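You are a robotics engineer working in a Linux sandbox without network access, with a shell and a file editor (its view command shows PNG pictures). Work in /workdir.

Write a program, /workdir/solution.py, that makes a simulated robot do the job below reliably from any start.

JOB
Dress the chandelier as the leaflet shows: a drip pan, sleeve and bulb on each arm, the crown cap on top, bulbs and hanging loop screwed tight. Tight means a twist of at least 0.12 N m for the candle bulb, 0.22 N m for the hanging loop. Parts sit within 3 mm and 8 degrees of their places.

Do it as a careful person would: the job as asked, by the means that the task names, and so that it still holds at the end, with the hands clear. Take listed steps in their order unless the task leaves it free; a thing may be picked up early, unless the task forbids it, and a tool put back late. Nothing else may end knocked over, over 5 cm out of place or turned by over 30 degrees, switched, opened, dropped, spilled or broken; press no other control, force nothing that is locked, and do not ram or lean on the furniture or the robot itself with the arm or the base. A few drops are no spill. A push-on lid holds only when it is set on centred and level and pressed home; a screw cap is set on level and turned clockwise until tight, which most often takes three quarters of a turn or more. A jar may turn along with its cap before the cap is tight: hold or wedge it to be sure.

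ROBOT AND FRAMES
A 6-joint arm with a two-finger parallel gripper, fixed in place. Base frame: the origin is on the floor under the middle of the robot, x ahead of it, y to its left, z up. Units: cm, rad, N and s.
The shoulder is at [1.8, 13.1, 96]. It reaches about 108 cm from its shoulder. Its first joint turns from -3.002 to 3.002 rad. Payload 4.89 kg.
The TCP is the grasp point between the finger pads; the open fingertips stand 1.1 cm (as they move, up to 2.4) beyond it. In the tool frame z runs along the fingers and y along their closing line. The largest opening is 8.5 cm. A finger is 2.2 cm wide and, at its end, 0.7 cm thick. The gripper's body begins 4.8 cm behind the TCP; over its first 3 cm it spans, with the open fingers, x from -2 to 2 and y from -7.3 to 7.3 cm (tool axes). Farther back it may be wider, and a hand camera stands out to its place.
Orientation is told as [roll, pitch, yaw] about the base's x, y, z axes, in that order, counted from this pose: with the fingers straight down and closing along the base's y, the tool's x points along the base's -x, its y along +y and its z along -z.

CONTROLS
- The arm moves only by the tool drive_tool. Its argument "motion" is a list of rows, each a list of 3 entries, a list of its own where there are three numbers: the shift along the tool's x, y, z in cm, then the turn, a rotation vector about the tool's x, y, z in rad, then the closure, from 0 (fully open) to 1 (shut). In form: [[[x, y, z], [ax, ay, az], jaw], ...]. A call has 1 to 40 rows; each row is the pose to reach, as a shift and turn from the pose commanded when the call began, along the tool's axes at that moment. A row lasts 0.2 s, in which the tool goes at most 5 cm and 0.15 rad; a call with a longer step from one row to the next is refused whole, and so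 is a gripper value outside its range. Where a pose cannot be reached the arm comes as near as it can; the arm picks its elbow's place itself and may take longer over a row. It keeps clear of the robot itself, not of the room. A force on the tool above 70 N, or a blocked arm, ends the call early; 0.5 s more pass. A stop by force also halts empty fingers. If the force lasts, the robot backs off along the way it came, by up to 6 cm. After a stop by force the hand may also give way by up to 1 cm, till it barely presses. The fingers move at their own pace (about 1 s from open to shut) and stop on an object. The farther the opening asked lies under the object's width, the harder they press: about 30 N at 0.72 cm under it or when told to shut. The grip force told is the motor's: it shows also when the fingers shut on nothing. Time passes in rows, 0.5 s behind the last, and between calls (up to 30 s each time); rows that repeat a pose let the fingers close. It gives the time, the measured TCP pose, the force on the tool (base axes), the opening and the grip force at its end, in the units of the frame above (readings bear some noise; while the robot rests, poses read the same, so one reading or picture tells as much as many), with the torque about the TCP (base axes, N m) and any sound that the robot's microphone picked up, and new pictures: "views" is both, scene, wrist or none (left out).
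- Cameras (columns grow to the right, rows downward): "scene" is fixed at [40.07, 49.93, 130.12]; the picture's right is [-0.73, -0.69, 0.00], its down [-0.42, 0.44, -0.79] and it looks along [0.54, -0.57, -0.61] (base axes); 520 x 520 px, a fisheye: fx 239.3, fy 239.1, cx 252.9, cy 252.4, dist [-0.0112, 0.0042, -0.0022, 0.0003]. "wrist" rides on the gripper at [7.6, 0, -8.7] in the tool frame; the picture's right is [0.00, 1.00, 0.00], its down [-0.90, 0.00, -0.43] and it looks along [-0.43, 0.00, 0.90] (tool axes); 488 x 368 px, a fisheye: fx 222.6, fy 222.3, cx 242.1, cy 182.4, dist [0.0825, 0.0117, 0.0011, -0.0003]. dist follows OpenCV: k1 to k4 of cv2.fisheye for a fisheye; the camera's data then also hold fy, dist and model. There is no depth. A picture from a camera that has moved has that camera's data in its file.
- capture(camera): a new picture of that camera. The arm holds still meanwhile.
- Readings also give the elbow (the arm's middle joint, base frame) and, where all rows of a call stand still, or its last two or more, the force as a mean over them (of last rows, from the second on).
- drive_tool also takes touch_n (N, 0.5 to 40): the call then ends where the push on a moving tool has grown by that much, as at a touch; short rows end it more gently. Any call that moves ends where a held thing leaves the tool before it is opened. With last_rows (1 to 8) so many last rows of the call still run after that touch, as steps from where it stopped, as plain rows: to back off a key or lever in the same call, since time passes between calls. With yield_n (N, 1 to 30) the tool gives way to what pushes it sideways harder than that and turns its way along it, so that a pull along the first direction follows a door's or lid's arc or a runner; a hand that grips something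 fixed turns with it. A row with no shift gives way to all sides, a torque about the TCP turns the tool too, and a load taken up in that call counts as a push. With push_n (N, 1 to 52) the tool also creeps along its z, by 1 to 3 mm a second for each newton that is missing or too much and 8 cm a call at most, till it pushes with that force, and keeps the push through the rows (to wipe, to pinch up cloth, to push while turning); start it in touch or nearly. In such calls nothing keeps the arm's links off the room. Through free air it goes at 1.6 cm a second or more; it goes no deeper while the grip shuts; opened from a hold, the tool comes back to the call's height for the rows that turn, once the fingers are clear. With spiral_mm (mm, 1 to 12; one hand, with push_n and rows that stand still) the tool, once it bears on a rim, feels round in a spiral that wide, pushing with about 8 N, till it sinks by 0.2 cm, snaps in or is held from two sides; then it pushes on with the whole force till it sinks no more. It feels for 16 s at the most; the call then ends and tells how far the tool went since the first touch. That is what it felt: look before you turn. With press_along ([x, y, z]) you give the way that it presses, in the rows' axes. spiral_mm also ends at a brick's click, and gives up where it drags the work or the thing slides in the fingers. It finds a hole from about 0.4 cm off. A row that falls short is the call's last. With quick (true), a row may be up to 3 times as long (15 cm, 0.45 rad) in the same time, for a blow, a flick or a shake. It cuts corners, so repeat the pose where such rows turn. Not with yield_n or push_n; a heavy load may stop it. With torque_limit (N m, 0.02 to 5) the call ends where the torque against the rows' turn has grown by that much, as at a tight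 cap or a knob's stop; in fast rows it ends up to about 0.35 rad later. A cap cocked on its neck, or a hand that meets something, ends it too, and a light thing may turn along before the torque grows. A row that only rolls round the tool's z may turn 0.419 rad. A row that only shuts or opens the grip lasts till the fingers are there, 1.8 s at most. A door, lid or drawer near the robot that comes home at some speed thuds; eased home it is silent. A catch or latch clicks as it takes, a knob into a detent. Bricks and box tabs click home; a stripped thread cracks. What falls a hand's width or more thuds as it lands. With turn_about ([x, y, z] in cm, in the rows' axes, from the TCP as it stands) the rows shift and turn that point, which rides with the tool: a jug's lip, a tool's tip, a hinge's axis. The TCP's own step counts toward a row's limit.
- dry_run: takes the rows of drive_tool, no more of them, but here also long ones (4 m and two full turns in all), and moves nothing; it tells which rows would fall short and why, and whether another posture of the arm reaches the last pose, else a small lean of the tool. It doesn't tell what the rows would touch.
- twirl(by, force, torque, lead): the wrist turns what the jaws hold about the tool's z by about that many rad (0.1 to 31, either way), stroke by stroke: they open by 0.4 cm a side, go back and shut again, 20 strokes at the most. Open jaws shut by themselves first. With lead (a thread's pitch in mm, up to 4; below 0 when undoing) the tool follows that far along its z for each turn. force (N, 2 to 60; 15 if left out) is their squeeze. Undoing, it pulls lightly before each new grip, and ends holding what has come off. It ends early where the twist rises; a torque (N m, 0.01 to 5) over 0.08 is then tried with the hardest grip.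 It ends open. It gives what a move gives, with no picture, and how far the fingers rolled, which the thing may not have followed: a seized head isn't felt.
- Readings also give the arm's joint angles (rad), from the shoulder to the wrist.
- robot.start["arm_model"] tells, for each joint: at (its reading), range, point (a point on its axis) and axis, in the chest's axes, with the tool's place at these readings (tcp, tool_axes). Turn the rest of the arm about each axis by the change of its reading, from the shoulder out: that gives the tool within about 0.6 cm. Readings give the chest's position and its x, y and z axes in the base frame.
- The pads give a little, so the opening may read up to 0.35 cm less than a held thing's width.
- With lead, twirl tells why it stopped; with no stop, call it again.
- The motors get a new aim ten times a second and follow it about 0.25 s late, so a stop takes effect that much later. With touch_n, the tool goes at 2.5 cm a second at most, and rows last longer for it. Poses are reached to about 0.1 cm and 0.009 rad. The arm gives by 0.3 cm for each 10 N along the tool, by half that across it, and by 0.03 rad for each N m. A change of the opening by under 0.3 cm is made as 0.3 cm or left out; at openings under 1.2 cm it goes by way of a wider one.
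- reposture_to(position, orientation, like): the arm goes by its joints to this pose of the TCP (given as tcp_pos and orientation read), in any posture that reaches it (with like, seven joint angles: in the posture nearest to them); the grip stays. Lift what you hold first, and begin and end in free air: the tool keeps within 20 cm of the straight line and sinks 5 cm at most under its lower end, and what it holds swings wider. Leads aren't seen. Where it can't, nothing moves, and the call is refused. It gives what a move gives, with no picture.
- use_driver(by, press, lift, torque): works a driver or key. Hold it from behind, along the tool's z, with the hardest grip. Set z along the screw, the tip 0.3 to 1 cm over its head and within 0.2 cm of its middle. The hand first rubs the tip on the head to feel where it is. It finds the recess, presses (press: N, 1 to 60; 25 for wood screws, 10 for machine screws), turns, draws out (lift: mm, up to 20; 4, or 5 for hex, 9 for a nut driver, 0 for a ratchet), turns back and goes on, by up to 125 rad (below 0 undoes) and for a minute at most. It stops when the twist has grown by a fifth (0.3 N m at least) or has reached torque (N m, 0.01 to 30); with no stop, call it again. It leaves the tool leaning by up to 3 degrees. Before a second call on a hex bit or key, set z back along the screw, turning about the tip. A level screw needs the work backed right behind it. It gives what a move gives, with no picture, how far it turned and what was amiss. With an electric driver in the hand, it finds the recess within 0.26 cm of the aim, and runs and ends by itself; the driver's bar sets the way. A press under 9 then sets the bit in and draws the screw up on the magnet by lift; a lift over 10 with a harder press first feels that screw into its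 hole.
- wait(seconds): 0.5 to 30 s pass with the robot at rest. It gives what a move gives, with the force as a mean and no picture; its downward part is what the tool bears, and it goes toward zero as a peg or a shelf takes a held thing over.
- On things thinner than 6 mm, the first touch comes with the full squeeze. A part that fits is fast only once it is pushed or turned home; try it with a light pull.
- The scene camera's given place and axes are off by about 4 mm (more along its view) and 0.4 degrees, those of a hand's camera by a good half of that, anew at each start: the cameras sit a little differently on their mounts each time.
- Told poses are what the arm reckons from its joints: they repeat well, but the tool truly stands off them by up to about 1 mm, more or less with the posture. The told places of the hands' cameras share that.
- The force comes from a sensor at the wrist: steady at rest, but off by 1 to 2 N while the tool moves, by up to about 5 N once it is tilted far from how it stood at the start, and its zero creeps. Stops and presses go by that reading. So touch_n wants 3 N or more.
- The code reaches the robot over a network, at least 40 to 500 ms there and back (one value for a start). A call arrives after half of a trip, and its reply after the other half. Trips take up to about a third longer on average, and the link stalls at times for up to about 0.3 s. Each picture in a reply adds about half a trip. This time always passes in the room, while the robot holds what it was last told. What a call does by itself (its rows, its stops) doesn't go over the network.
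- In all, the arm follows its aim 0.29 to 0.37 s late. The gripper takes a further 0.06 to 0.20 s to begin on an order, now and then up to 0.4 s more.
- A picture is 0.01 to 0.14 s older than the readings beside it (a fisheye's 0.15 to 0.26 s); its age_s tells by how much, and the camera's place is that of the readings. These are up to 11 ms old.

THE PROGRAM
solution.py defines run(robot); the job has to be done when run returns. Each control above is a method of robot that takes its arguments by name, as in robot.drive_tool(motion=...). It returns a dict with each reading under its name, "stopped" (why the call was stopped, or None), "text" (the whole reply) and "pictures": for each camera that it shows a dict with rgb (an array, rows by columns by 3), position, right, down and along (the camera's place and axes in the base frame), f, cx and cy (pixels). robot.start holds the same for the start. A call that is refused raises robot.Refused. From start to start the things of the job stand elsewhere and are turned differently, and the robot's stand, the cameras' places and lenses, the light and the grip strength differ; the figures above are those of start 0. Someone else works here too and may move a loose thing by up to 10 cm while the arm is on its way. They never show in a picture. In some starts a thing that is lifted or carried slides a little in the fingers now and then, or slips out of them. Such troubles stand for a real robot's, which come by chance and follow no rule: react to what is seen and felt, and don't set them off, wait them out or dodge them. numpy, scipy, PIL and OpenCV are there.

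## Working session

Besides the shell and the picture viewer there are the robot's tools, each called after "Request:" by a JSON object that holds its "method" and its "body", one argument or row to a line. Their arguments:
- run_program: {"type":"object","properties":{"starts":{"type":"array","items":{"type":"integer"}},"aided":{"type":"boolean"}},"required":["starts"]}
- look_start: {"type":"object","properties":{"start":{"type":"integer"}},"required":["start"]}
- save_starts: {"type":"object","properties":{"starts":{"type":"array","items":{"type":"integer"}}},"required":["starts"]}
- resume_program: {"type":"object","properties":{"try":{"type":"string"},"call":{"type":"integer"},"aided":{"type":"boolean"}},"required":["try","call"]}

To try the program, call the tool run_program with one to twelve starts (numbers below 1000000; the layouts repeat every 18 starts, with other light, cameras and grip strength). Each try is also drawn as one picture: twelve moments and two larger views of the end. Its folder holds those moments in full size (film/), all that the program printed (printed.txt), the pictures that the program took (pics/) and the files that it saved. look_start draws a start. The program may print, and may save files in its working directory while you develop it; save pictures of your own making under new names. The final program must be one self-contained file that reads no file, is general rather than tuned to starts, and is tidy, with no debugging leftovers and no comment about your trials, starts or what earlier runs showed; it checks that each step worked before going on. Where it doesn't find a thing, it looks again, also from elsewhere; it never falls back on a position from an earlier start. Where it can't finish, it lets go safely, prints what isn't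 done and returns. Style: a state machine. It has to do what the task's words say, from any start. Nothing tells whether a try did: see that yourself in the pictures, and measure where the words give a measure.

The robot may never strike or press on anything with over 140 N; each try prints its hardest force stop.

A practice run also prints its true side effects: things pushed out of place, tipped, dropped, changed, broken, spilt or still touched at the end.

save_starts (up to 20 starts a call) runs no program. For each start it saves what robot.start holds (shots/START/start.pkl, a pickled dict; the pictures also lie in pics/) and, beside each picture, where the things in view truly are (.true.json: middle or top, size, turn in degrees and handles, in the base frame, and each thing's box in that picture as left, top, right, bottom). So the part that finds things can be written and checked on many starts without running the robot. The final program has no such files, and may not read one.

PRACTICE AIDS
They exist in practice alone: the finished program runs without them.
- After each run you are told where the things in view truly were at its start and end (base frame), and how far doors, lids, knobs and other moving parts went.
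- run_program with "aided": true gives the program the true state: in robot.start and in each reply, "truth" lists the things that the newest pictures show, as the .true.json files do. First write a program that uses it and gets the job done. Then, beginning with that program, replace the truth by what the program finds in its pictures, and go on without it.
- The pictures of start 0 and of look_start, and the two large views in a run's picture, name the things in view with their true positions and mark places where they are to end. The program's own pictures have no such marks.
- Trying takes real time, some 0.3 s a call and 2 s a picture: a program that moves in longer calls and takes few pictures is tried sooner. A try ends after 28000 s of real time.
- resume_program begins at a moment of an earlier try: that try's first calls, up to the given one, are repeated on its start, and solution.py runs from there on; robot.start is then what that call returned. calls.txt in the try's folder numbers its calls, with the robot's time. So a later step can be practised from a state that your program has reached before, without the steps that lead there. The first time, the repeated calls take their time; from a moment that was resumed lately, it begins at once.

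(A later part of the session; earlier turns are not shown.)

```bash
cd /workdir/dev; cat src/40_view.py src/50_world.py
```

```text
# ---------------------------------------------------------------- seeing

# Colours as (brightness, its spread, blueness, its spread), in log ratios to the table's blue.
COLOURS = {'table': (-.1, .4, 0., .085), 'dark': (-.95, .27, -.28, .12), 'bronze': (-.1, .28, -.53, .055),
           'pale': (.12, .25, -.39, .055), 'white': (.62, .17, -.32, .09), 'wood': (.15, .3, -.76, .08),
           'brass': (0., .4, -1.25, .25)}
# How a colour's outline shows, going outward: as weights of lighter, darker, bluer and less blue.
CONTRAST = {'dark': (1, 0, 0, 0), 'white': (0, .6, 1, 0), 'brass': (0, 0, .7, 0), 'wood': (0, 0, 1.2, 0),
            'pale': (.3, .35, 1.6, 1.2), 'bronze': (.3, .3, 1.6, .6)}
ANY_CONTRAST = (1.6, 1.6, 1.6, 1.6)         # for a part in the air, which may be in shade or before anything
ON_TABLE = (1., 1., .005, 1e-4, 1e-4, 1.)   # how a thing that rests on the table may be off, as for fit
SPANS = (4, 3, 2, 1.5, 1, 1)                # how many pixels away edges are sought, step by step

# Match is the share of the visible outline that lies on an edge; seen counts the views by the share that they show.
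Fit = namedtuple('Fit', 'pose match seen')


class Edges(namedtuple('Edges', 'points normals offset good seen')):
    """Outline points, their normals in pixels per cm, their edges' offsets and strengths, and the share in sight."""

    def slope(self, centre, frame):
        """How many pixels each point moves outward for shifts along, and turns about, the axes of frame."""
        return np.hstack([self.normals @ frame, np.cross(self.points - centre, self.normals) @ frame])


class View:
    """One picture with its camera. Pixels that the hand covers are never used."""

    def __init__(self, picture, blue=None, tool=None, opening=OPEN):
        position, right = np.array(picture['position'], float), np.array(picture['right'], float)
        self.told = Pose(position, axes(picture['along'], right))
        self.camera, self.tool = self.told, tool
        self.focal, self.centre = np.array([picture['f'], picture['fy']]), np.array([picture['cx'], picture['cy']])
        self.lens = np.append(np.array(picture['dist'])[::-1], 1.)
        rgb = picture['rgb'].astype(np.float32) + 4
        smooth = cv2.GaussianBlur(rgb, (0, 0), .9)
        self.blue = self.table_colour(smooth, blue)
        self.rgb = cv2.GaussianBlur(rgb, (0, 0), .6) / self.blue
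        ratio = np.log(smooth / self.blue)
        self.light, self.tint = ratio.mean(2), ratio[..., 2] - ratio[..., 0]
        self.free = np.zeros(self.light.shape, np.uint8)
        cv2.circle(self.free, tuple(int(c) for c in self.centre), int(self.focal[0] * 1.13), 1, -1)
        self.free[:2] = self.free[-2:] = self.free[:, :2] = self.free[:, -2:] = 0
        if tool is not None:
            for low, high in hand_boxes(opening)[:-2]:
                edges = np.linspace(corners(low, high), corners(low, high)[:, None], 6).reshape(-1, 3)
                cv2.fillConvexPoly(self.free, cv2.convexHull(self.pixels(tool.apply(edges)).astype(np.int32)), 0)
            self.free = cv2.erode(self.free, np.ones((5, 5), np.uint8))

    @staticmethod
    def table_colour(rgb, known):
        red, green, blue = np.moveaxis(rgb[::2, ::2], 2, 0)
        tint = np.log(blue / red)
        bluish = (green > 45) & (green > 1.06 * red) & (tint > .11)
        if known is not None:
            bluish &= abs(tint - math.log(known[2] / known[0])) < .08
        if known is not None and bluish.mean() < .1 or not bluish.any():
            return known if known is not None else np.float32([100, 118, 132])
        return np.median(rgb[::2, ::2][bluish], 0)

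    def share(self, colour):
        """How likely each pixel is to show this colour; 'other' stands for all but the table's."""
        odds = {name: np.exp(-((self.light - a) / b) ** 2 / 2 - ((self.tint - c) / d) ** 2 / 2)
                for name, (a, b, c, d) in COLOURS.items()}
        total = sum(odds.values()) + .002
        odds.update(other=total - odds['table'], pale=odds['pale'] + .7 * odds['white'])
        return odds[colour] / total

    def pixels(self, points):
        local = (points - self.camera.p) @ self.camera.R
        off = np.hypot(local[..., 0], local[..., 1]) + 1e-9
        angle = np.minimum(np.arctan2(off, local[..., 2]), 1.7)
        scale = angle * np.polyval(self.lens, angle * angle) / off
        return local[..., :2] * scale[..., None] * self.focal + self.centre

    @staticmethod
    def sample(image, pixels):
        return cv2.remap(image, pixels.astype(np.float32), None, cv2.INTER_LINEAR)

    def clear_of(self, spheres):
        """The mask of usable pixels that show none of these spheres."""
        mask = self.free.copy()
        sizes = 1.1 * spheres[:, 3] * self.focal[0] / np.linalg.norm(spheres[:, :3] - self.camera.p, axis=1) + 1
        for column, row, size in np.rint(np.column_stack([self.pixels(spheres[:, :3]), sizes])).astype(int).tolist():
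            cv2.circle(mask, (column, row), size, 0, -1)
        return mask

    def outline(self, shape, pose):
        """Points on a shape's outline, about two pixels apart, with their outward normals and their pieces' numbers."""
        eye, found = self.camera.p, []
        for piece in (pose.apply(cloud) for _, cloud in shape.pieces):
            local = (piece - eye) @ axes(piece.mean(0) - eye, np.array([1., .1, .01]))
            start = piece[cv2.convexHull((local[:, :2] / local[:, 2:]).astype(np.float32), returnPoints=False)[:, 0]]
            run = np.roll(start, -1, 0) - start
            normal = np.cross(unit(start + run - eye), unit(start - eye))
            reach = np.append(0, np.cumsum(np.linalg.norm(normal, axis=1)))
            spacing = max(2 / self.focal[0], reach[-1] / 160)
            place = np.interp(np.arange(0, reach[-1], spacing), reach, np.arange(len(reach)))
            side = place.astype(int)
            found.append((start[side] + run[side] * (place - side)[:, None], unit(normal)[side], unit(normal)))
        points, normals = (np.vstack([f[i] for f in found]) for i in (0, 1))
        owner = np.repeat(np.arange(len(found)), [len(f[0]) for f in found])
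        keep = np.ones(len(points), bool)
        for i, (_, _, sides) in enumerate(found):
            keep &= (owner == i) | ((unit(points - eye) @ sides.T).max(1) > 1.5 / self.focal[0])
        return points[keep], normals[keep], owner[keep]

    def edges(self, shape, pose, mask, span, contrast=None):
        """The nearest good edge across a shape's outline, at each point of it that the mask leaves in sight."""
        points, normals, owner = self.outline(shape, pose)
        seen = self.sample(mask, self.pixels(points)[None])[0] > 0
        points, normals, owner = points[seen], normals[seen], owner[seen]
        if not seen.any():
            return Edges(points, normals, np.zeros(0), np.zeros(0), 0.)
        pixel = np.linalg.norm(points - self.camera.p, axis=1, keepdims=True) / self.focal[0]
        steps = np.arange(-math.ceil(2 * span) - 2., math.ceil(2 * span) + 3.)
        profile = self.sample(self.rgb, self.pixels(points[:, None] + steps[:, None] * (normals * pixel)[:, None]))
        rise = (profile[:, 2:] - profile[:, :-2]) / (profile.mean((1, 2), keepdims=True) + .2)
        light, tint = rise.mean(2), rise[..., 2] - rise[..., 0]
        expected = np.array([contrast or CONTRAST[colour] for colour, _ in shape.pieces])[owner]
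        strength = (np.maximum([light, -light, tint, -tint], 0) * expected.T[:, :, None]).sum(0)
        before, here, after = strength[:, :-2], strength[:, 1:-1], strength[:, 2:]
        offset = steps[2:-2] + np.clip((after - before) / (2 * np.maximum(2 * here - before - after, 1e-6)), -.5, .5)
        good = np.where((here >= before) & (here >= after), np.clip(here / .2 - .15, 0, 1), 0)
        best = np.arange(len(points)), (good * np.exp(-(offset / span) ** 2 / 2)).argmax(1)
        return Edges(points, normals / pixel, offset[best], good[best], seen.mean())


def settle(found, slopes, span, spread, change):
    """One robust least-squares step of some parameters toward the edges found, and how well the edges then match."""
    slope, prior = np.vstack(slopes), np.diag(np.array(spread, float) ** -2)
    offset, good = np.concatenate([e.offset for e in found]), np.concatenate([e.good for e in found])
    step = np.zeros(len(change))
    for _ in range(3):
        weighted = slope.T * (good / (1 + ((offset - slope @ step) * 1.6 / span) ** 2) ** 2 / span ** 2)
        step = np.linalg.solve(weighted @ slope + prior, weighted @ offset - prior @ change)
    return change + step, (good * np.exp(-(offset - slope @ step) ** 2 / 2)).sum() / (len(good) + 4)


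def fit(shape, pose, views, masks=None, spread=ON_TABLE, frame=np.eye(3), spans=SPANS, contrast=None):
    """Moves a shape until its outline lies on the edges in the views.

    Spread is how far the pose may be off, as three shifts and three turns along the axes of frame."""
    middle, first, change = shape.spheres[:, :3].mean(0), pose, np.zeros(6)
    masks = masks or [view.free for view in views]
    for span in spans:
        found = [view.edges(shape, pose, mask, span, contrast) for view, mask in zip(views, masks)]
        change, match = settle(found, [e.slope(pose.apply(middle), frame) for e in found], span, spread, change)
        pose = first.turned(turn(frame @ change[3:]), first.apply(middle)).moved(frame @ change[:3])
    return Fit(pose, match, sum(e.seen for e in found))


def calibrate(pose, views):
    """Fits the chandelier and the camera's true seat on the hand together. Gives the fit and that seat."""
    first, change = pose, np.zeros(12)
    spread = (1, 1, 1e-4, 1e-6, 1e-6, .1) + (.1, .1, .2, .0015, .0015, .0015)
    for span in (4, 3, 3, 2, 2, 1.5, 1, 1, 1):
        found = [view.edges(CHANDELIER, pose, view.free, span) for view in views]
        slopes = [np.hstack([e.slope(pose.p, np.eye(3)), -e.slope(*view.camera)]) for e, view in zip(found, views)]
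        change, match = settle(found, slopes, span, spread, change)
        pose, seat = Pose(first.p + change[:3], turn(change[3:6]) @ first.R), Pose(change[6:9], turn(change[9:]))
        for view in views:
            view.camera = view.told * seat
    return Fit(pose, match, sum(e.seen for e in found)), seat


def fit_in_hand(shape, pose, view, margin):
    """Fits a held part. It counts as slid or swung between the pads if it then matches better by this margin."""
    # Only its colour tells the outer edge of a bronze rim from the inner one.
    tool, contrast = view.tool, None if shape in (PAN, CAP) else ANY_CONTRAST

    def loosely(start, spans):
        return fit(shape, start, [view], None, (.25, .1, .25, .02, .06, .02), tool.R, spans, contrast)

    def merit(found):
        return (found.match - .35) * found.seen - np.dot(found.pose.gap(pose), (.03, .1))
    snug = fit(shape, pose, [view], None, (.12, .1, .15, .02, .025, .02), tool.R, (8, 6) + SPANS, contrast)
    starts = [pose.turned(turn(tool.R[:, 1] * swing), tool.p).moved(tool.R @ (x, 0, z))
              for x, z, swing in itertools.product((-.9, -.45, 0, .45, .9), (-.7, 0, .7, 1.4), (-.3, -.15, 0, .15, .3))]
    rough = sorted((loosely(start, (8, 5, 3, 2)) for start in starts), key=merit)[-8:]
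    slid = max((loosely(found.pose, (2, 1.5, 1, 1)) for found in rough), key=merit)
    return slid if merit(slid) > merit(snug) + margin else snug._replace(pose=pose.blend(snug.pose, .6))


def level_grid(low, high, cell):
    """Points (rows, columns, 3) at height zero between two corners."""
    return np.stack(np.meshgrid(*(np.arange(a, b, cell) for a, b in zip(low[:2], high[:2])), [0.]), -1)[:, :, 0]


class Plan:
    """What the views show at a given height, laid out on a level grid and averaged."""

    def __init__(self, views, masks, low, high, cell):
        self.views, self.masks, self.cell = views, masks, cell
        self.grid = level_grid(low, high, cell)

    def layer(self, z, colour):
        """The mean share of a colour in each cell at height z; nearer views count more, and unseen cells get little."""
        points, share, total = self.grid + UP * z, .015, .1
        for view, mask in zip(self.views, self.masks):
            pixels = view.pixels(points)
            weight = View.sample(mask, pixels) * np.minimum(45 ** 2 / ((points - view.camera.p) ** 2).sum(2), 2)
            share, total = share + View.sample(view.share(colour), pixels) * weight, total + weight
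        return np.float32(share / total)

    def search(self, shape, rest, z, yaws, floor, count, inside=None, colour=None):
        """The best places for a resting shape, as poses, judged by its footprint at height z above the table."""
        spheres = placed(rest, shape.spheres)
        spheres = spheres[abs(spheres[:, 2] - z) < spheres[:, 3] + 1]
        n = int((np.linalg.norm(spheres[:, :2], axis=1) + spheres[:, 3]).max() / self.cell + 1.2 / self.cell)
        cells = np.stack(np.meshgrid(*[np.arange(-n, n + 1) * self.cell] * 2), -1)
        gap = (np.linalg.norm(cells[:, :, None] - spheres[:, :2], axis=3) - spheres[:, 3]).min(2).astype(np.float32)
        share = self.layer(TABLE + z, colour or shape.pieces[0][0])
        scores = []
        for yaw in yaws:
            rotation = cv2.getRotationMatrix2D((n, n), -math.degrees(yaw), 1)
            turned = cv2.warpAffine(gap, rotation, gap.shape, borderValue=9)
            body, border = (k.astype(np.float32) / k.sum() for k in (turned < -.05, abs(turned - .7) < .35))
            scores.append(cv2.filter2D(share, -1, body - .8 * border))
        score, which = np.max(scores, 0), np.argmax(scores, 0)
        peaks = (score > floor) & (score >= cv2.dilate(score, np.ones((int(2.4 / self.cell) | 1,) * 2, np.uint8)))
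        if inside is not None:
            peaks[peaks] = inside(self.grid[peaks])
        spots, which = self.grid[peaks] + UP * TABLE, which[peaks]
        return [Pose(spots[i], turn(UP * yaws[which[i]])) * rest for i in np.argsort(-score[peaks])[:count]]
# ---------------------------------------------------------------- what is where

class Thing:
    """A shape in its place."""

    def __init__(self, shape, pose):
        self.shape, self.pose = shape, pose
        self.slack = shape in THREADS       # it still has to be screwed tight
        self.studied = False                # it has been measured from several sides

    @property
    def spheres(self):
        return placed(self.pose, self.shape.spheres)

    @property
    def middle(self):
        return self.spheres[:, :3].mean(0)

    @property
    def lowest(self):
        return (self.spheres[:, 2] - self.spheres[:, 3]).min()

    @property
    def upturned(self):
        return self.shape in TOPPLES and self.pose.R[2, 2] < 0

    @property
    def symmetric(self):
        """It looks the same from all sides."""
        return abs(self.pose.R[2, 2]) > .9 and self.shape is not LOOP

    @property
    def grips(self):
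        return STRADDLES if self.shape is LOOP and self.pose.R[2, 2] > .9 else GRIPS[self.shape]

    @property
    def leaning(self):
        """It rests in none of its usual ways."""
        tilts = np.arccos(np.clip([pose.R[2, 2] for pose in [self.pose, UPRIGHT] + self.shape.rests], -1, 1))
        return abs(tilts[1:] - tilts[0]).min() > .13


def reversed_pose(shape, pose):
    """The pose of a lying part that is turned end for end."""
    middle = (shape.spheres[:, 2].max() + .4) / 2 + .3 * (shape is BULB)
    return pose.turned(turn(UP * np.pi), pose.apply(UP * middle))


def touching(a, b):
    """How far two sets of spheres stay apart; below zero where they overlap."""
    return (np.linalg.norm(a[:, None, :3] - b[:, :3], axis=2) - a[:, None, 3] - b[:, 3]).min()


def largest_patch(cells, grain):
    """The largest connected patch of marked cells, without what is thinner than grain; all cells if there is none."""
    cells = cv2.morphologyEx(np.uint8(cells), cv2.MORPH_OPEN, np.ones((grain, grain)))
    count, labels, stats, _ = cv2.connectedComponentsWithStats(cells)
    return labels == (1 + stats[1:, 4].argmax() if count > 1 else 0)


class World:
    """The table, the chandelier, the furnishings and the parts, as last seen."""
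    # What is searched for: the shape, its way of resting, the height looked at, the turns tried, and the least score.
    SEARCHES = [(BULB, 0, 1.75, 15, .35), (PAN, 0, 1.1, 1, .25), (CAP, 0, 1., 1, .25),
                (SLEEVE, 0, 5., 1, .2), (SLEEVE, 1, 1.3, 12, .3), (LOOP, 0, 1., 24, .3), (LOOP, 1, 2.6, 16, .35)]

    def __init__(self):
        self.chandelier = self.table = self.half = None
        self.furnishings, self.loose, self.fitted = [], [], []
        self.failed = []        # tool poses in which taking or putting on a part went wrong
        self.chance = np.random.default_rng(0)

    def failures(self, thing):
        return sum(np.linalg.norm(pose.p - thing.middle) < 6 for pose in self.failed)

    def things(self, *without):
        return [t for t in [self.chandelier] + self.furnishings + self.fitted + self.loose if t and t not in without]

    def spheres(self, *without):
        return np.vstack([t.spheres for t in self.things(*without)] + [np.zeros((0, 4))])

    def posts(self, shape):
        """The points on the table under the posts that still lack a part of this shape."""
        spots = [SOCKET_RADIUS * heading(i * np.pi / 2) for i in range(4)] if ORDER.count(shape) > 1 else [np.zeros(3)]
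        return [p for p in self.chandelier.pose.apply(np.array(spots))
                if not any(t.shape is shape and np.linalg.norm((t.pose.p - p)[:2]) < 3 for t in self.fitted)]

    def post_under(self, thing):
        """The point under the post on which a loose part stands upright; None if it stands on none."""
        foot = thing.pose.p - UP * MOUNTS[thing.shape].rest
        spots = [spot for spot in self.posts(thing.shape) if np.linalg.norm(spot - foot) < 1.1]
        return spots[0] if spots and thing.pose.R[2, 2] > .98 else None

    def put_on(self, thing, spot, R):
        """Notes that a part now rests on the post over this point, turned about like these axes."""
        self.loose.remove(thing)
        self.fitted.append(thing)
        thing.pose = Pose(spot + UP * MOUNTS[thing.shape].rest, axes(UP, R[:, 0]))

    def masks(self, views, things):
        """For each view the pixels that these things leave clear; the chandelier's flat foot hides nothing."""
        spheres = np.vstack([t.spheres[t.spheres[:, 2] > TABLE + .6] if t is self.chandelier else t.spheres
                             for t in things])
        return [view.clear_of(spheres) for view in views]

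    def sight(self, view, target, *without):
        """The pixels of a view in which nothing stands before the target, given as spheres."""
        spheres = self.spheres(*without)
        distances, to_target = (np.linalg.norm(s[:, :3] - view.camera.p, axis=1) for s in (spheres, target))
        spheres = spheres[(distances < to_target.mean()) & (spheres[:, 2] > target[:, 2].min())]
        apart = (np.linalg.norm(spheres[:, None, :3] - target[:, :3], axis=2) - target[:, 3]).min(1) > .5
        return view.clear_of(spheres[apart])

    def on_table(self, points, margin=0.):
        return (abs((points - self.table.p) @ self.table.R)[..., :2] + margin < self.half).all(-1)

    def ground(self, point):
        """The height of the highest thing that may bear a part at this place."""
        x, y, _ = abs(self.chandelier.pose.inverse().apply(point))
        tops = [t.shape.pieces[0][1][:, 2].max() for t in self.furnishings
                if t.shape is not LEAFLET and (abs(t.pose.inverse().apply(point))[:2] < (15, 4)).all()]
        return TABLE + max(tops + [.75 * (x + y < 9.9)])

    def find_chandelier(self, views):
        plan = Plan(views, [v.free for v in views], (-60, -110), (120, 110), .5)
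        yaws = np.radians(np.arange(0, 90, 2))
        fits = [fit(CHANDELIER, pose, views) for pose in plan.search(SOCKETS, UPRIGHT, 13, yaws, .3, 4)]
        fits = [f for f in fits if f.match > .4 and f.seen > 1]
        if fits:
            self.chandelier = Thing(CHANDELIER, max(fits, key=lambda f: f.match).pose)
        return bool(fits)

    def find_furnishings(self, views):
        """The table's edges, the two wooden racks and the leaflet."""
        centre, self.furnishings = self.chandelier.pose.p, []
        masks = self.masks(views, [self.chandelier] + self.fitted)
        plan = Plan(views, masks, centre - 85, centre + 85, .5)
        top = plan.grid[largest_patch(plan.layer(TABLE, 'table') > .4, 5)]
        middle, size, angle = cv2.minAreaRect(np.float32(top[:, :2]))
        back = heading(math.radians(angle + 90 * (size[0] > size[1])))
        self.table = Pose(np.array([*middle, TABLE]), axes(UP, np.cross(back, UP) * np.sign(back[:2] @ middle)))
        self.half = np.array([max(size), min(size)]) / 2
        for pose in plan.search(BLOCK, UPRIGHT, 2, np.radians(np.arange(0, 180, 5)), .42, 4, self.on_table):
            fits = {shape: fit(shape, pose, views, masks, spans=(6, 4, 3, 2, 1, 1)) for shape in (BLOCK, BOARD)}
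            shape, found = max(fits.items(), key=lambda item: item[1].match)
            if found.match > .5 and all(t.shape is not shape for t in self.furnishings):
                self.furnishings.append(Thing(shape, found.pose))
        masks = self.masks(views, [self.chandelier] + self.fitted + self.furnishings)
        plan = Plan(views, masks, centre - 85, centre + 85, .5)
        yaws = bearing(self.table.R[:, 0]) + np.radians(np.arange(-60, 61, 3))
        fits = [fit(LEAFLET, pose, views, masks, (3, 3, .005, 1e-4, 1e-4, 1), spans=(12, 8, 6, 4, 3, 2, 1, 1))
                for pose in plan.search(LEAFLET, UPRIGHT, 0, yaws, .4, 3, lambda p: self.on_table(p, 12), 'other')]
        self.furnishings += [Thing(LEAFLET, f.pose) for f in sorted(fits, key=lambda f: -f.match)[:1]]

    @staticmethod
    def measure(shape, pose, views, masks, spans=SPANS):
        """Fits a resting part, either way up; one that rests on something else may be at any height."""
        thing, contrast = Thing(shape, pose), ANY_CONTRAST if pose.p[2] > TABLE + 7 else None
        rise, lean = (.2, .06) if thing.leaning else (.1, .01) if thing.lowest > TABLE + .3 else (.005, 1e-4)
        spread = (1, 1, rise, lean, lean, 1e-4 if thing.symmetric else 1)
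        fits = [fit(shape, pose, views, masks, spread, spans=spans, contrast=contrast)]
        if shape in TOPPLES and not thing.leaning:
            flipped = pose * shape.rests[1]
            fits.append(fit(shape, flipped, views, masks, spread, spans=(8, 6) + spans, contrast=contrast))
        fits = [f._replace(match=f.match - .1 * Thing(shape, f.pose).upturned) for f in fits]
        return max(fits, key=lambda f: f.match - .3 * abs(Thing(shape, f.pose).lowest - thing.lowest))

    @staticmethod
    def measure_leaning(shape, pose, views, masks):
        """Fits a part that may have come to rest on something, at any slant."""
        def loosely(start, spans):
            found = fit(shape, start, views, masks, (1, 1, 1, .4, .4, .4), spans=spans)
            return found._replace(match=found.match - .1 - (Thing(shape, found.pose).lowest < TABLE - .35))
        middle, sides = Thing(shape, pose).middle, [pose] + [pose * shape.rests[-1]] * (shape in TOPPLES)
        starts = [side.turned(turn(slant * heading(i * np.pi / 2)), middle).moved(UP * rise)
                  for side in sides for slant, rise, i in [(0, .7, 0), (0, 2.6, 0)] + [(.45, 1., i) for i in range(4)]]
        rough = sorted((loosely(start, (8, 5, 4, 3, 2)) for start in starts), key=lambda f: f.match)[-3:]
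        return max((loosely(found.pose, (2, 1.5, 1, 1)) for found in rough), key=lambda f: f.match)

    def measure_nearby(self, thing, view):
        """Fits a resting part in a close picture; if it has rolled or been nudged, its surroundings are searched."""
        shape, masks = thing.shape, [self.sight(view, thing.spheres, thing)]
        found = self.measure(shape, thing.pose, [view], masks)
        if found.match > .65:
            return found
        others, yaws = self.spheres(thing), (0,) if thing.symmetric else (-.35, 0, .35)
        starts = [thing.pose.turned(turn(UP * yaw), thing.middle).moved((x, y, 0))
                  for x, y, yaw in itertools.product(np.arange(-2, 3), np.arange(-2, 3), yaws)]
        fits = [self.measure(shape, start, [view], masks, spans=(8, 6) + SPANS) for start in starts]
        fits = [f for f in fits if f.match > max(.6, found.match + .15) and f.seen > .5
                and touching(placed(f.pose, shape.spheres), others) > -.8]
        return max([found] + fits, key=lambda f: f.match)

    def measure_on_post(self, thing, views, highest=0.):
        """Fits a part that is on its post, where it may have turned, or sit higher than thought, up to this height."""
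        shape, fits = thing.shape, []
        spread = (.08, .08, .2, .02, .02, .2 if shape is LOOP else 1e-4)
        yaws = np.arange(8 if shape is LOOP else 1) * np.pi / 8
        for rise, yaw in itertools.product(np.arange(0, max(highest - thing.pose.p[2], .1), .5), yaws):
            pose = thing.pose.turned(turn(UP * yaw), thing.pose.p).moved(UP * rise)
            masks = [self.sight(view, placed(pose, shape.spheres), thing) for view in views]
            found = [fit(shape, pose, views, masks, spread, contrast=contrast) for contrast in (None, ANY_CONTRAST)]
            fits += [(f.match - .08 * (rise > 0) - .08 * (yaw > 0) - (f.seen < .3), f) for f in found]
        return max(fits, key=lambda f: f[0])[1]

    def find_parts(self, views, leaning):
        """Looks for the parts that are not yet fitted, also for leaning ones if so told; tells whether it found all.

        A part that stays missing keeps its last place, to be kept clear of and looked at from close by."""
        tall = [self.chandelier] + self.fitted + [t for t in self.furnishings if t.shape is LEAFLET]
        masks = self.masks(views, tall)
        reach = self.table.apply(corners((*-self.half, 0), (*self.half, 0)))
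        plan, candidates = Plan(views, masks, reach.min(0) - 3, reach.max(0) + 3, .3), []
        before, self.loose, wanted = self.loose, [], list(ORDER)
        for thing in self.fitted:
            wanted.remove(thing.shape)
        for shape, rest, z, turns, floor in (s for s in self.SEARCHES if s[0] in wanted):
            yaws = np.arange(turns) * (2 if shape is LOOP else 1) * np.pi / turns
            count = 24 if z > 3 else 12
            for pose in plan.search(shape, shape.rests[rest], z, yaws, floor, count, lambda p: self.on_table(p, -1)):
                starts = [pose] + [reversed_pose(shape, pose)] * (shape is BULB)
                for start, lift in itertools.product(starts, {0., self.ground(Thing(shape, pose).middle) - TABLE}):
                    candidates.append((shape, self.measure(shape, start.moved(UP * lift), views, masks)))
        candidates += [(t.shape, self.measure(t.shape, t.pose, views, masks)) for t in before]

        def vacant(shape, found):
            return shape in wanted and touching(placed(found.pose, shape.spheres), self.spheres()) > -.8
        for threshold in (.72, .55):
            if threshold < .7:
                masks = self.masks(views, tall + self.loose)
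                candidates = [(s, self.measure(s, f.pose, views, masks)) for s, f in candidates
                              if s in wanted and f.match > .15]
                doubtful = sorted((c for c in candidates if leaning and vacant(*c)), key=lambda c: -c[1].match)[:12]
                candidates += [(s, self.measure_leaning(s, f.pose, views, masks)) for s, f in doubtful]
            for shape, found in sorted(candidates, key=lambda c: -c[1].match):
                if found.match > threshold and found.seen > .8 and vacant(shape, found):
                    self.loose.append(Thing(shape, found.pose))
                    wanted.remove(shape)
        self.loose += [t for t in before if t.shape in wanted
                       and not any(np.linalg.norm(t.middle - new.middle) < 2 for new in self.loose)]
        return not wanted
```

```bash
cd /workdir/dev; cat src/55_plan.py
```

```text
# ---------------------------------------------------------------- planning

class Space:
    """How far arm, hand and load (spheres in the tool frame) stay clear of everything; and ways through it all."""
    TIGHT, FREE, ROOMY = .2, 1.4, 2.

    def __init__(self, kinematics, world, *without):
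        self.kinematics, self.world = kinematics, world
        self.spheres = world.spheres(*without)
        self.tree, self.radii = cKDTree(self.spheres[:, :3]), np.append(self.spheres[:, 3], 0)
        self.floor = TABLE if world.table else TABLE + 28

    def to_walls(self, points):
        """The distance to the wall behind the table and to what stands beside it."""
        if not self.world.table:
            return np.full(points.shape[:-1], np.inf)
        x, y, z = np.moveaxis((points - self.world.table.p) @ self.world.table.R, -1, 0)
        return np.minimum(self.world.half[1] - y, np.maximum(self.world.half[0] - abs(x), z - 16))

    def to_things(self, points, reach):
        distance, index = self.tree.query(points, 3, distance_upper_bound=reach + 2 * self.ROOMY)
        return (distance - self.radii[index]).min(-1)

    def clearance(self, poses, opening, load=None):
        """One figure for each pose; below zero where something touches or the arm cannot reach."""
        q, slack = self.kinematics.solve(poses)
        result, points = np.full(len(q), -9.), np.vstack([corners(*box) for box in hand_boxes(opening)])
        reached = np.flatnonzero(slack > -.04)
        for batch in (reached[i:i + 200] for i in range(0, len(reached), 200)):
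            (p, R), arm = self.kinematics.chain(q[batch])
            hand = points @ R.swapaxes(1, 2) + p[:, None]
            lowest = hand[..., 2].min(1)
            clear = [.6 + 60 * slack[batch], hand_gap(Pose(p, R), opening, self.spheres), self.to_walls(hand).min(1),
                     hand[:, points[:, 2] < -3, 2].min(1) - self.floor - .5,
                     (np.minimum.reduce([self.to_things(arm, 7.), self.to_walls(arm), arm[..., 2] - self.floor])
                      - Kinematics.RADII).min(1)]
            folded = np.linalg.norm(hand[:, -40:, None] - arm[:, None, Kinematics.NEAR_HAND], axis=3)
            clear.append(2 * (folded.min((1, 2)) - 5))
            if load is not None:
                held = load[:, :3] @ R.swapaxes(1, 2) + p[:, None]
                gap = (self.to_things(held, 1.8) - load[:, 3]).min(1)
                clear.append(np.interp(gap, (-.12, 0, self.FREE, 3), (-1, .45, self.FREE, 3)))
                lowest = np.minimum(lowest, (held[..., 2] - load[:, 3]).min(1) + .4)
            # The fingertips and the load may come close to the table, but do not count as free there.
            clear.append(np.interp(lowest - self.floor, (0, .12, 4, 6), (-1, .8, self.FREE, self.ROOMY)))
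            result[batch] = np.minimum.reduce(clear)
        return result.reshape(poses.p.shape[:-1])

    def way_out(self, pose, opening, load=None):
        """Poses that lead in straight legs from a tight place into the open, coming no closer to anything; or None."""
        back, steps = -pose.R[:, 2], np.append(np.arange(0, 6, .5), np.arange(6, 24))
        if load is not None:
            # A part may brush what it already rests against.
            room = self.to_things(pose.apply(load[:, :3]), 1.8)
            load = np.column_stack([load[:, :3], np.minimum(load[:, 3], room - .04)])
        need, lift = min(self.TIGHT, self.clearance(pose, opening, load) - .04), UP * (0. if load is None else .6)
        ways = unit(np.array([back, back + UP, UP] if load is None else [UP, back + UP, back]))
        poses = pose.moved(lift + steps[:, None] * ways[:, None])
        clear = self.clearance(poses, opening, load)
        worst = np.minimum.accumulate(clear, 1)
        cost = (.04 * steps + .05 * np.arange(3)[:, None] - 2 * np.minimum(worst, .8) - clear
                - np.minimum(clear, 1).cumsum(1) / (1 + np.arange(len(steps))))
        cost[(worst < max(need, min(worst[0, 0] - .1, .45))) | (clear < self.FREE) | (steps < 5)] = np.inf
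        if np.isfinite(cost).any():
            return [pose.moved(lift), poses.at(np.unravel_index(cost.argmin(), cost.shape))]
        return self.wriggle(pose, opening, load, min(need - .05, 0))

    def wriggle(self, pose, opening, load, need):
        """Climbs toward more room by small random steps, keeping the best paths; straightens the first to get out."""
        chance, paths, worst = self.world.chance, [[pose]], np.array([self.ROOMY])
        for count in range(90):
            parent = chance.integers(len(paths), size=250)
            ends, size = Pose.stack([path[-1] for path in paths]).at(parent), min(.3 + .02 * count, 1.)
            lever = ends.R[:, :, 2] * chance.choice([0, 0, 12, 24], (250, 1))
            swings = turn(chance.normal(size=(250, 3)) * .02 * size * (count > 3 or load is None))
            shifts = unit(chance.normal((0, 0, .3), 1, (250, 3))) * min(size, .8) * chance.choice([.3, 1], (250, 1))
            poses = Pose(ends.p - lever + shifts, swings) * Pose(lever, ends.R)
            clear, away = self.clearance(poses, opening, load), np.linalg.norm(poses.p - pose.p, axis=1)
            worst = np.minimum(worst[parent], clear)
            score = clear + worst + .1 * away + .03 * poses.p[:, 2] + chance.normal(0, .05, 250)
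            best = [i for i in np.argsort(-score)[:25] if clear[i] >= need]
            if not best:
                return None
            paths, worst = [paths[parent[i]] + [poses.at(i)] for i in best], worst[best]
            if clear[best[0]] >= self.FREE + .2 and away[best[0]] >= 5:
                return self.straightened(paths[0], opening, load)[1:]
        return None

    def straightened(self, path, opening, load):
        """The path without the corners that can be cut at no loss of room."""
        clear, kept = self.clearance(Pose.stack(path), opening, load), [0]

        def roomy(i, k):
            cut = Pose.stack([path[i].blend(path[k], (n - i) / (k - i)) for n in range(i, k)])
            return (self.clearance(cut, opening, load) >= np.minimum(clear[i:k], .9) - .05).all()
        while kept[-1] < len(path) - 1:
            last = kept[-1]
            kept.append(next((k for k in range(len(path) - 1, last + 1, -2) if roomy(last, k)), last + 1))
        return [path[i] for i in kept]

    def leg(self, a, b):
        """Poses along the straight line between two sets of joint angles."""
        n = 2 + int(abs(b - a) @ (90, 90, 60, 30, 30, 12) / 1.5)
        return self.kinematics.chain(np.linspace(a, b, n))[0]

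    def route(self, start, goal, opening, load=None):
        """Legs in joint space from one pose to another that keep well clear, as arrays of poses; or None.

        Where the straight way is barred, trees of detours grow upward from both ends until a leg joins them."""
        ends, chance = Pose.stack([start, goal]), self.world.chance
        trees, at_ends = [[[q]] for q in self.kinematics.solve(ends)[0]], self.clearance(ends, opening, load)

        def free(poses):
            away = np.linalg.norm(poses.p - ends.p[:, None], axis=2)
            need = np.minimum((np.maximum(at_ends, 0)[:, None] - .15 + .08 * away).min(0), margin)
            over_table = load is None or self.world.on_table(poses.p, -4) | (away.min(0) < 12)
            return (self.clearance(poses, opening, load) >= need) & over_table | (away[0] < 1)

        def passable(one, other):
            poses = self.leg(one, other)
            return free(poses.at(np.s_[::6])).all() and free(poses).all()

        def highest(tree):
            heights = self.kinematics.chain(np.array([path[-1] for path in tree]))[0].p[:, 2]
            return [tree[i] for i in np.argsort(chance.normal(0, 4, len(tree)) - np.minimum(heights, TABLE + 36))[:9]]

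        def branches(tree, end, first):
            if first:
                inward = unit((self.kinematics.origin - end.p) * (1, 1, 0))
                shifts = np.array([UP * up + inward * pull for up in (7, 14, 22, 32) for pull in (0, 8, 20)])
                paths = [tree[0] + [q] for q in self.kinematics.solve(end.moved(shifts))[0]]
            else:
                paths = [path + [path[-1] + chance.normal((0, -.08, 0, 0, 0, 0), (.08, .08, .12, .2, .2, .4)) * size]
                         for size in chance.choice([.2, .5, 1, 2], 20) for path in highest(tree)]
            paths = itertools.compress(paths, free(self.kinematics.chain(np.array([path[-1] for path in paths]))[0]))
            return list(itertools.islice((path for path in paths if passable(*path[-2:])), 8))

        for count, margin in enumerate(np.linspace(self.FREE, .8, 24) if at_ends[1] >= 0 else ()):
            pairs = sorted(itertools.product(*map(highest, trees)),
                           key=lambda pair: (abs(np.diff(pair[0] + pair[1][::-1], axis=0)) @ (3, 3, 2, 1, 1, .3)).sum())
            way, legs = next((out + back[::-1] for out, back in pairs if passable(out[-1], back[-1])), None), []
            while way:
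                skip = next((k for k in range(len(way) - 1, 1, -1) if count > 1 and passable(way[0], way[k])), 1)
                legs, way = legs + [self.leg(way[0], way[skip])], way[skip:]
                if len(way) == 1:
                    return legs
            for tree, end in zip(trees, (start, goal)):
                tree += branches(tree, end, count == 0)
        return None


# A pick has the tool's pose and opening, and the ways out from there with the hand empty and laden.
# A delivery has the tool's poses for looking, for hovering and for letting go.
Pick = namedtuple('Pick', 'cost thing part grip pitch pose opening empty laden', defaults=(None, None))
Delivery = namedtuple('Delivery', 'cost spot look hover release')


class Planner:
    """Chooses how parts are taken, where they go, and how the hand turns them."""
    AWKWARD = 4.5       # a part that costs more than this to fit is first set aside

    def __init__(self, kinematics, world):
        self.kinematics, self.world = kinematics, world

    def space(self, *without):
        return Space(self.kinematics, self.world, *without)

    def strain(self, poses, clearance):
        """The cost of a tight place, of an awkward posture, and of repeating a failure."""
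        slack, rise = self.kinematics.solve(poses)[1].reshape(clearance.shape), poses.R[..., 2, 2]
        cost = np.interp(clearance, (-.1, Space.TIGHT, .8), (7.8, 2.4, 0))
        cost += 4 * np.maximum(.2 - slack, 0) + .6 * (1 + rise) ** 2
        for failed in self.world.failed:
            near, aligned = np.linalg.norm(poses.p - failed.p, axis=-1) < 3, (poses.R * failed.R).sum((-1, -2)) > 2.75
            cost += 2 * (near & aligned)
        return np.where((clearance >= -.1) & (rise < .1), cost, np.inf)

    @staticmethod
    def grip_poses(thing, part, grip, ways):
        """Tool poses and their costs for rows of azimuth, pitch, roll, offset across the pads and depth in them."""
        azimuth, pitch, roll, offset, depth = ways.T
        frame = part * grip.frame
        R = frame.R @ hand_axes(*np.radians([azimuth, pitch, roll]))
        x, y, z = R[:, 2].T
        across = np.clip(offset - .5 * x, -.75, .75)
        below = abs(x) * PAD + x * across + abs(y) * (grip.width / 2 + 1.3) - y * grip.aside
        bite = np.minimum((frame.p[2] - TABLE - .17 - below) / np.maximum(-z, .01), depth)
        shift = np.column_stack([-across, 0 * x + grip.aside, bite - fingertip(grip.width)])
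        poses = Pose(frame.p, R) * Pose(shift, np.eye(3))
        cost = (2 * abs(pitch - grip.best) / grip.most + 4 * abs(y) + abs(roll) / max(.7 * grip.skew, 1)
                + 1.5 * abs(offset) + 1.2 - bite)
        sound = ((bite > .25) & (z < -.3) & (abs(y) < (.15 if thing.shape is LOOP else .55)) & (depth < 1.21)
                 & (abs(pitch) >= grip.least) & (abs(pitch) <= grip.most) & (abs(roll) <= grip.skew))
        sound &= hand_gap(poses, grip.width + .3, thing.spheres) > -.05
        return poses.at(sound), cost[sound] + (not grip.firm), ways[sound]

    def picks(self, thing, grips, rounds):
        """Ways to close the fingers on a part without touching anything else, the best first.

        A grid of grips is refined in some rounds by scattering new ones round those with most room."""
        space, chance, found = self.space(thing), self.world.chance, []
        either_end = thing.shape is SLEEVE and thing.pose.R[2, 2] < .7
        parts = [thing.pose, reversed_pose(SLEEVE, thing.pose)] if either_end else [thing.pose]
        grid = np.array(list(itertools.product(range(0, 360, 10), range(-150, 151, 10), [0], [0], [1.2])), float)

        def room(poses, width, gap):
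            own = hand_gap(poses, width + gap, thing.spheres) + .15
            return np.minimum(space.clearance(poses, width + gap), np.where(own > .25, own + .25, own))

        for part, grip in itertools.product(parts, grips):
            poses, cost, ways = self.grip_poses(thing, part, grip, grid)
            for spread in np.geomspace(1, .06, rounds if len(ways) else 0):
                ways = ways[np.argsort(.4 / rounds * cost - np.minimum(room(poses, grip.width, .7), .8))]
                distinct = np.sort(np.unique(ways[:, :2] // (15, 45), axis=0, return_index=True)[1])
                best = ways[distinct[:int(3 + 57 * spread)]]
                scatter = chance.normal(size=(900 // len(best), *best.shape)) * (10, 10, .6 * grip.skew, .5, .5)
                poses, cost, ways = self.grip_poses(thing, part, grip, np.vstack([best, *(best + scatter * spread)]))
            for gap in (1.8, 1.1, .7)[:3 if len(ways) else 0]:
                total = cost + self.strain(poses, room(poses, grip.width, gap)) + .3 / gap
                found += [Pick(total[i], thing, part, grip, ways[i, 1], poses.at(i), grip.width + gap)
                          for i in np.flatnonzero(np.isfinite(total))]
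        return sorted(found, key=lambda pick: pick.cost)

    def with_ways(self, pick, goal):
        """The pick with its ways out, dearer where the part brushes something; None if it cannot get to the goal."""
        space, load = self.space(pick.thing), placed(pick.pose.inverse(), pick.thing.spheres)
        empty = self.space().way_out(pick.pose, pick.opening)
        laden = empty and space.way_out(pick.pose, pick.grip.width, load)
        if not laden or not space.route(laden[-1], goal, pick.grip.width, load):
            return None
        path = np.array([pose.apply(load[:, :3]) for pose in along([pick.pose] + laden, .3, .03)])
        brushes = ((space.to_things(path, 1.8) - load[:, 3]).min(1) < .1).sum()
        return pick._replace(cost=pick.cost + brushes * (.1 if pick.grip.firm else .3), empty=empty, laden=laden)

    def deliveries(self, thing, held, width):
        """Ways to put a part, held in this pose in the tool frame, on a post; the best first."""
        space, mount, found = self.space(thing), MOUNTS[thing.shape], []
        load = placed(held, thing.shape.spheres)
        turns = Pose(np.zeros((36, 3)), turn(np.outer(np.arange(36) * np.pi / 18, UP))) * held.inverse()
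        ahead = unit(np.cross(turns.R[:, :, 1], UP))
        heights = np.append(mount.rest + np.arange(3) * .5, np.linspace(mount.rest, mount.entry + .8, 4)[1:])
        levels = range(3 if thing.shape is PAN else 1)      # a pan may be let go a little above its seat
        for spot in self.world.posts(thing.shape):
            poses = turns.moved(spot + heights[:, None, None] * UP)
            clear = np.minimum(space.clearance(poses, width + 1.6), space.clearance(poses, width) + .6)
            release = np.array([self.strain(poses.at(i), clear[i:].min(0)) + .2 * i for i in levels])
            looks = poses.at(-1).moved(np.array([3.5, 1.5, 0])[:, None, None] * ahead + 1.8 * UP)
            look = self.strain(looks, space.clearance(looks, width, load) - .6) + np.array([0, .5, 1])[:, None]
            q = self.kinematics.solve(Pose.stack([poses.at(0), looks.at(0)]))[0].reshape(2, -1, 6)
            cost = np.where(abs(q[0] - q[1]).max(1) < 1.5, release.min(0) + look.min(0), np.inf)
            found += [Delivery(cost[i], spot, looks.at((look[:, i].argmin(), i)), poses.at((-1, i)),
                               poses.at((release[:, i].argmin(), i))) for i in np.flatnonzero(np.isfinite(cost))]
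        return sorted(found, key=lambda delivery: delivery.cost)

    def set_downs(self, thing, held, width):
        """Ways to lay a held part on a free place of the table, turned so that it is easy to take again.

        A part that lay upside down is stood on edge, so far over that it falls the right way up."""
        space, table, grip, found = self.space(thing), self.world.table, thing.grips[0], []
        tool = thing.pose * held.inverse()
        if thing.upturned:
            tilted = hand_axes(0, np.radians(sorted(range(-90, 91), key=abs)))
            enough = (tilted @ held.R)[:, 2, 2] > math.cos(TOPPLES[thing.shape])
            if not enough.any():
                return []
            tool = Pose(tool.p, tilted[enough.argmax()])
        part = Thing(thing.shape, tool * held)
        body = tool.apply(np.vstack([corners(*box) for box in hand_boxes(OPEN)[-5:]]))
        foot = np.append(part.middle[:2], min(part.lowest, body[:, 2].min() - 1.1) if thing.upturned else part.lowest)
        spots = table.apply(np.array(list(itertools.product(range(-48, 49, 3), range(-24, 25, 3), [0.]))))
        room = cKDTree(space.spheres[:, :2]).query(spots[:, :2])[0]
        reach = np.linalg.norm((spots - self.kinematics.origin)[:, :2], axis=1)
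        bad = (np.maximum(12 - room, 0) / 2 + np.maximum(abs(reach - 64) - 10, 0) / 8
               + np.linalg.norm(spots - thing.middle, axis=1) / 60)
        pitch = math.radians(grip.best if part.pose.R[2, 2] > .7 else max(grip.best, 45))
        for i in np.argsort(bad)[:12]:
            laid = part.pose.moved(spots[i] - foot)
            parts = Pose.stack([laid.turned(turn(UP * yaw), spots[i]) for yaw in np.arange(18) * np.pi / 9])
            x, y, _ = ((.1 * heading(self.kinematics.outward(spots[i])) - UP) @ parts.R).T
            again = parts * Pose(grip.frame.p, hand_axes(np.arctan2(y, x), pitch)) * station(-1.4)
            poses = parts * held.inverse()
            down, above, later = (self.strain(p, space.clearance(p.moved(UP * .3), width + 1.6))
                                  for p in (poses, poses.moved(6 * UP), again))
            cost = bad[i] + down + above + np.minimum(later, 5)
            found += [Delivery(cost[k], spots[i], *(poses.at(k).moved(UP * z) for z in (6, 1, 0)))
                      for k in np.flatnonzero(np.isfinite(cost))]
        return sorted(found, key=lambda delivery: delivery.cost)

    def fetch(self, thing, aside=False, grips=None):
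        """The best pick from which a part can go straight onto the chandelier, or be set aside; else None."""
        if thing.shape in TOPPLES and thing.leaning and not aside:
            return None
        best, limit = None, np.inf if aside else self.AWKWARD
        grips = grips or [grip for grip in thing.grips if grip.firm or aside]
        for rounds, enough in ((0, 3), (8, 5), (24, 0))[:3 if aside else 2]:
            tried = []
            for pick in self.picks(thing, grips, rounds):
                if pick.cost >= limit - .2:
                    break
                alike = [np.dot(pick.pose.gap(pose), (.3, 1)) < .15 or abs(pick.pitch - pitch) < 5
                         for grip, pose, pitch in tried if grip is pick.grip]
                if len(alike) > 9 // len(grips) + 1 or any(alike):
                    continue
                held = pick.pose.inverse() * pick.part
                ends = (self.set_downs if aside else self.deliveries)(thing, held, pick.grip.width)
                cost = pick.cost + (ends[0].cost * (not aside) if ends else np.inf)
                whole = cost < limit and self.with_ways(pick._replace(cost=cost), ends[0].look)
                tried.append((pick.grip, pick.pose, np.nan if aside or cost < limit and not whole else pick.pitch))
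                if whole and whole.cost < limit:
                    best, limit = whole, whole.cost
            if best and best.cost < enough:
                break
        return best

    def blockers(self, thing):
        """The loose parts that stand in the way of the best grip on this one."""
        world = copy.copy(self.world)
        world.loose = [thing]
        pick = Planner(self.kinematics, world).fetch(thing, aside=True)
        if not pick:
            return []
        poses = Pose.stack(along([pick.pose] + pick.empty, .5, .05))
        arm = self.kinematics.chain(self.kinematics.solve(poses)[0])[1]
        arm = np.column_stack([arm.reshape(-1, 3), np.tile(Kinematics.RADII, len(arm))])
        return [t for t in self.world.loose if t is not thing
                and min(hand_gap(poses, pick.opening, t.spheres).min(), touching(arm, t.spheres)) < .7]

    def shoves(self, thing):
        """Free ways over the table to where a part can be taken, the surest first, as paths for the end of a sleeve.

        The sleeve leads a pan by its dish, and pushes any other part from behind; a bulb goes best sideways."""
        world, space, start = copy.copy(self.world), self.space(thing), thing.middle * (1, 1, 0) + UP * TABLE
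        shifts = [distance * heading(angle) for distance in range(6, 25, 3) for angle in np.arange(24) * np.pi / 12]
        for shift in sorted(shifts, key=lambda v: np.linalg.norm(v) + abs(v @ thing.pose.R[:, 2])):
            way, steps = unit(shift), np.arange(round(np.linalg.norm(shift)) + 2)
            moved = Thing(thing.shape, thing.pose.moved(shift))
            swept = thing.spheres[:, :3] + steps[2:, None, None] * way
            if not world.on_table(moved.middle, 7) or (space.to_things(swept, 1.8) < thing.spheres[:, 3]).any():
                continue
            world.loose = [moved if t is thing else t for t in self.world.loose]
            if any(pick.cost < 4.5 for pick in Planner(self.kinematics, world).picks(moved, thing.grips, 0)):
                behind = np.insert(start + UP - np.arange(0, 9, .25)[:, None] * way, 3, 2.2, axis=1)
                back = next(i / 4 for i, end in enumerate(behind) if touching(end[None], thing.spheres) > 0)
                yield start + UP * .45 + (steps - back * (thing.shape is not PAN))[:, None] * way

    def pull(self, thing, points, sleeve, held):
        """Poses that bring the end of a held sleeve down at a part and lead it along these points; or None."""
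        space, chance, load = self.space(thing, sleeve), self.world.chance, placed(held, SLEEVE.spheres)
        parts = hand_axes(*chance.uniform((-np.pi, -1, -1), (np.pi, 1, 1), (6000, 3)).T) * (1, -1, -1)
        paths, worst, steepest = [[]] * len(parts), np.full(len(parts), Space.FREE), .72 if thing.shape is PAN else .85
        for count, point in enumerate([points[0]] * 9 + list(points)):
            slope = np.hypot(parts[:, 0, 2], parts[:, 1, 2])
            # A slanting sleeve pushes with the low side of its rim.
            ends = point + 1.26 * slope[:, None] * UP - parts[:, :, 2] * (1, 1, 0) * (thing.shape is not PAN)
            poses = Pose(ends, parts) * held.inverse()
            clear = np.where(slope < steepest, space.clearance(poses, HOOKS[0].width, load), -9)
            if clear.max() < min(count - 6, 0) * .6:
                return None
            worst = np.minimum(worst, clear) if count > 8 else worst
            best = np.argsort(-clear - 2 * worst + chance.normal(0, .03, len(clear)))[:60]
            paths = [paths[i] + [poses.at(i)] * (count > 8) for i in best] * 15
            parts = turn(chance.normal(0, .03 if count > 5 else .1, (len(paths), 3))) @ np.tile(parts[best], (15, 1, 1))
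            parts[:60], worst = poses.R[best] @ held.R, np.tile(worst[best], 15)
        way = worst[0] > 0 and self.space(sleeve).way_out(paths[0][0], HOOKS[0].width, load)
        return way[::-1] + paths[0] if way else None

    def tow(self, thing):
        """For a part that is out of reach: the pick of a sleeve to move it with, if any, and the path of its end."""
        sleeves, shoves = [t for t in self.world.loose if t.shape is SLEEVE and t is not thing], None
        for hook in HOOKS:
            pick = next(filter(None, (self.fetch(sleeve, True, [hook]) for sleeve in sleeves)), None)
            shoves = list(itertools.islice(self.shoves(thing), 8)) if pick and shoves is None else shoves
            for points in shoves if pick else ():
                if self.pull(thing, points, pick.thing, pick.pose.inverse() * pick.part):
                    return pick, points
        return None, None

    def arc(self, thing):
        """The best clockwise arc for turning a part on its post: tool poses a notch apart, about zero; or None."""
        space, thread, arcs = self.space(thing), THREADS[thing.shape], []
        azimuths = self.kinematics.outward(thing.pose.p) + np.pi - np.arange(2 * NOTCHES) * 2 * np.pi / NOTCHES
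        for tilt in np.radians(thread.tilts):
            R = hand_axes(azimuths, tilt)
            poses = Pose(thing.pose.p + UP * (thread.height + 1.25) - (fingertip(thread.width) - 1.25) * R[:, :, 2], R)
            q, slack = self.kinematics.solve(poses)
            clear = space.clearance(poses.moved(np.array([.6, -.9])[:, None, None] * UP), thread.clearing).min(0)
            free = (clear > .5) & (slack > .03)
            breaks = np.flatnonzero(~free[1:] | ~free[:-1] | (abs(np.diff(q, axis=0)).max(1) > .2)) + 1
            run = max(np.split(np.arange(len(free)), breaks), key=len)
            if len(run) > NOTCHES * (.55 if thing.shape is LOOP else .08):
                arcs.append((.55 * NOTCHES / len(run) + 2 * tilt, poses.at(run).moved(-thing.pose.p)))
        return min(arcs, key=lambda arc: arc[0])[1] if arcs else None

    def outlook(self, thing):
        """A planner for the time when this part's turn has come and it is the last of its kind."""
        world = copy.copy(self.world)
        world.fitted = list(world.fitted)
        for shape in ORDER[len(world.fitted):ORDER.index(thing.shape) + ORDER.count(thing.shape) - 1]:
            spot = min(world.posts(shape), key=lambda p: np.linalg.norm(p - thing.middle))
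            world.fitted.append(Thing(shape, UPRIGHT.moved(spot + UP * MOUNTS[shape].home)))
        world.loose = [t for t in world.loose if t is thing or ORDER.index(t.shape) > ORDER.index(thing.shape)]
        return Planner(self.kinematics, world)
```

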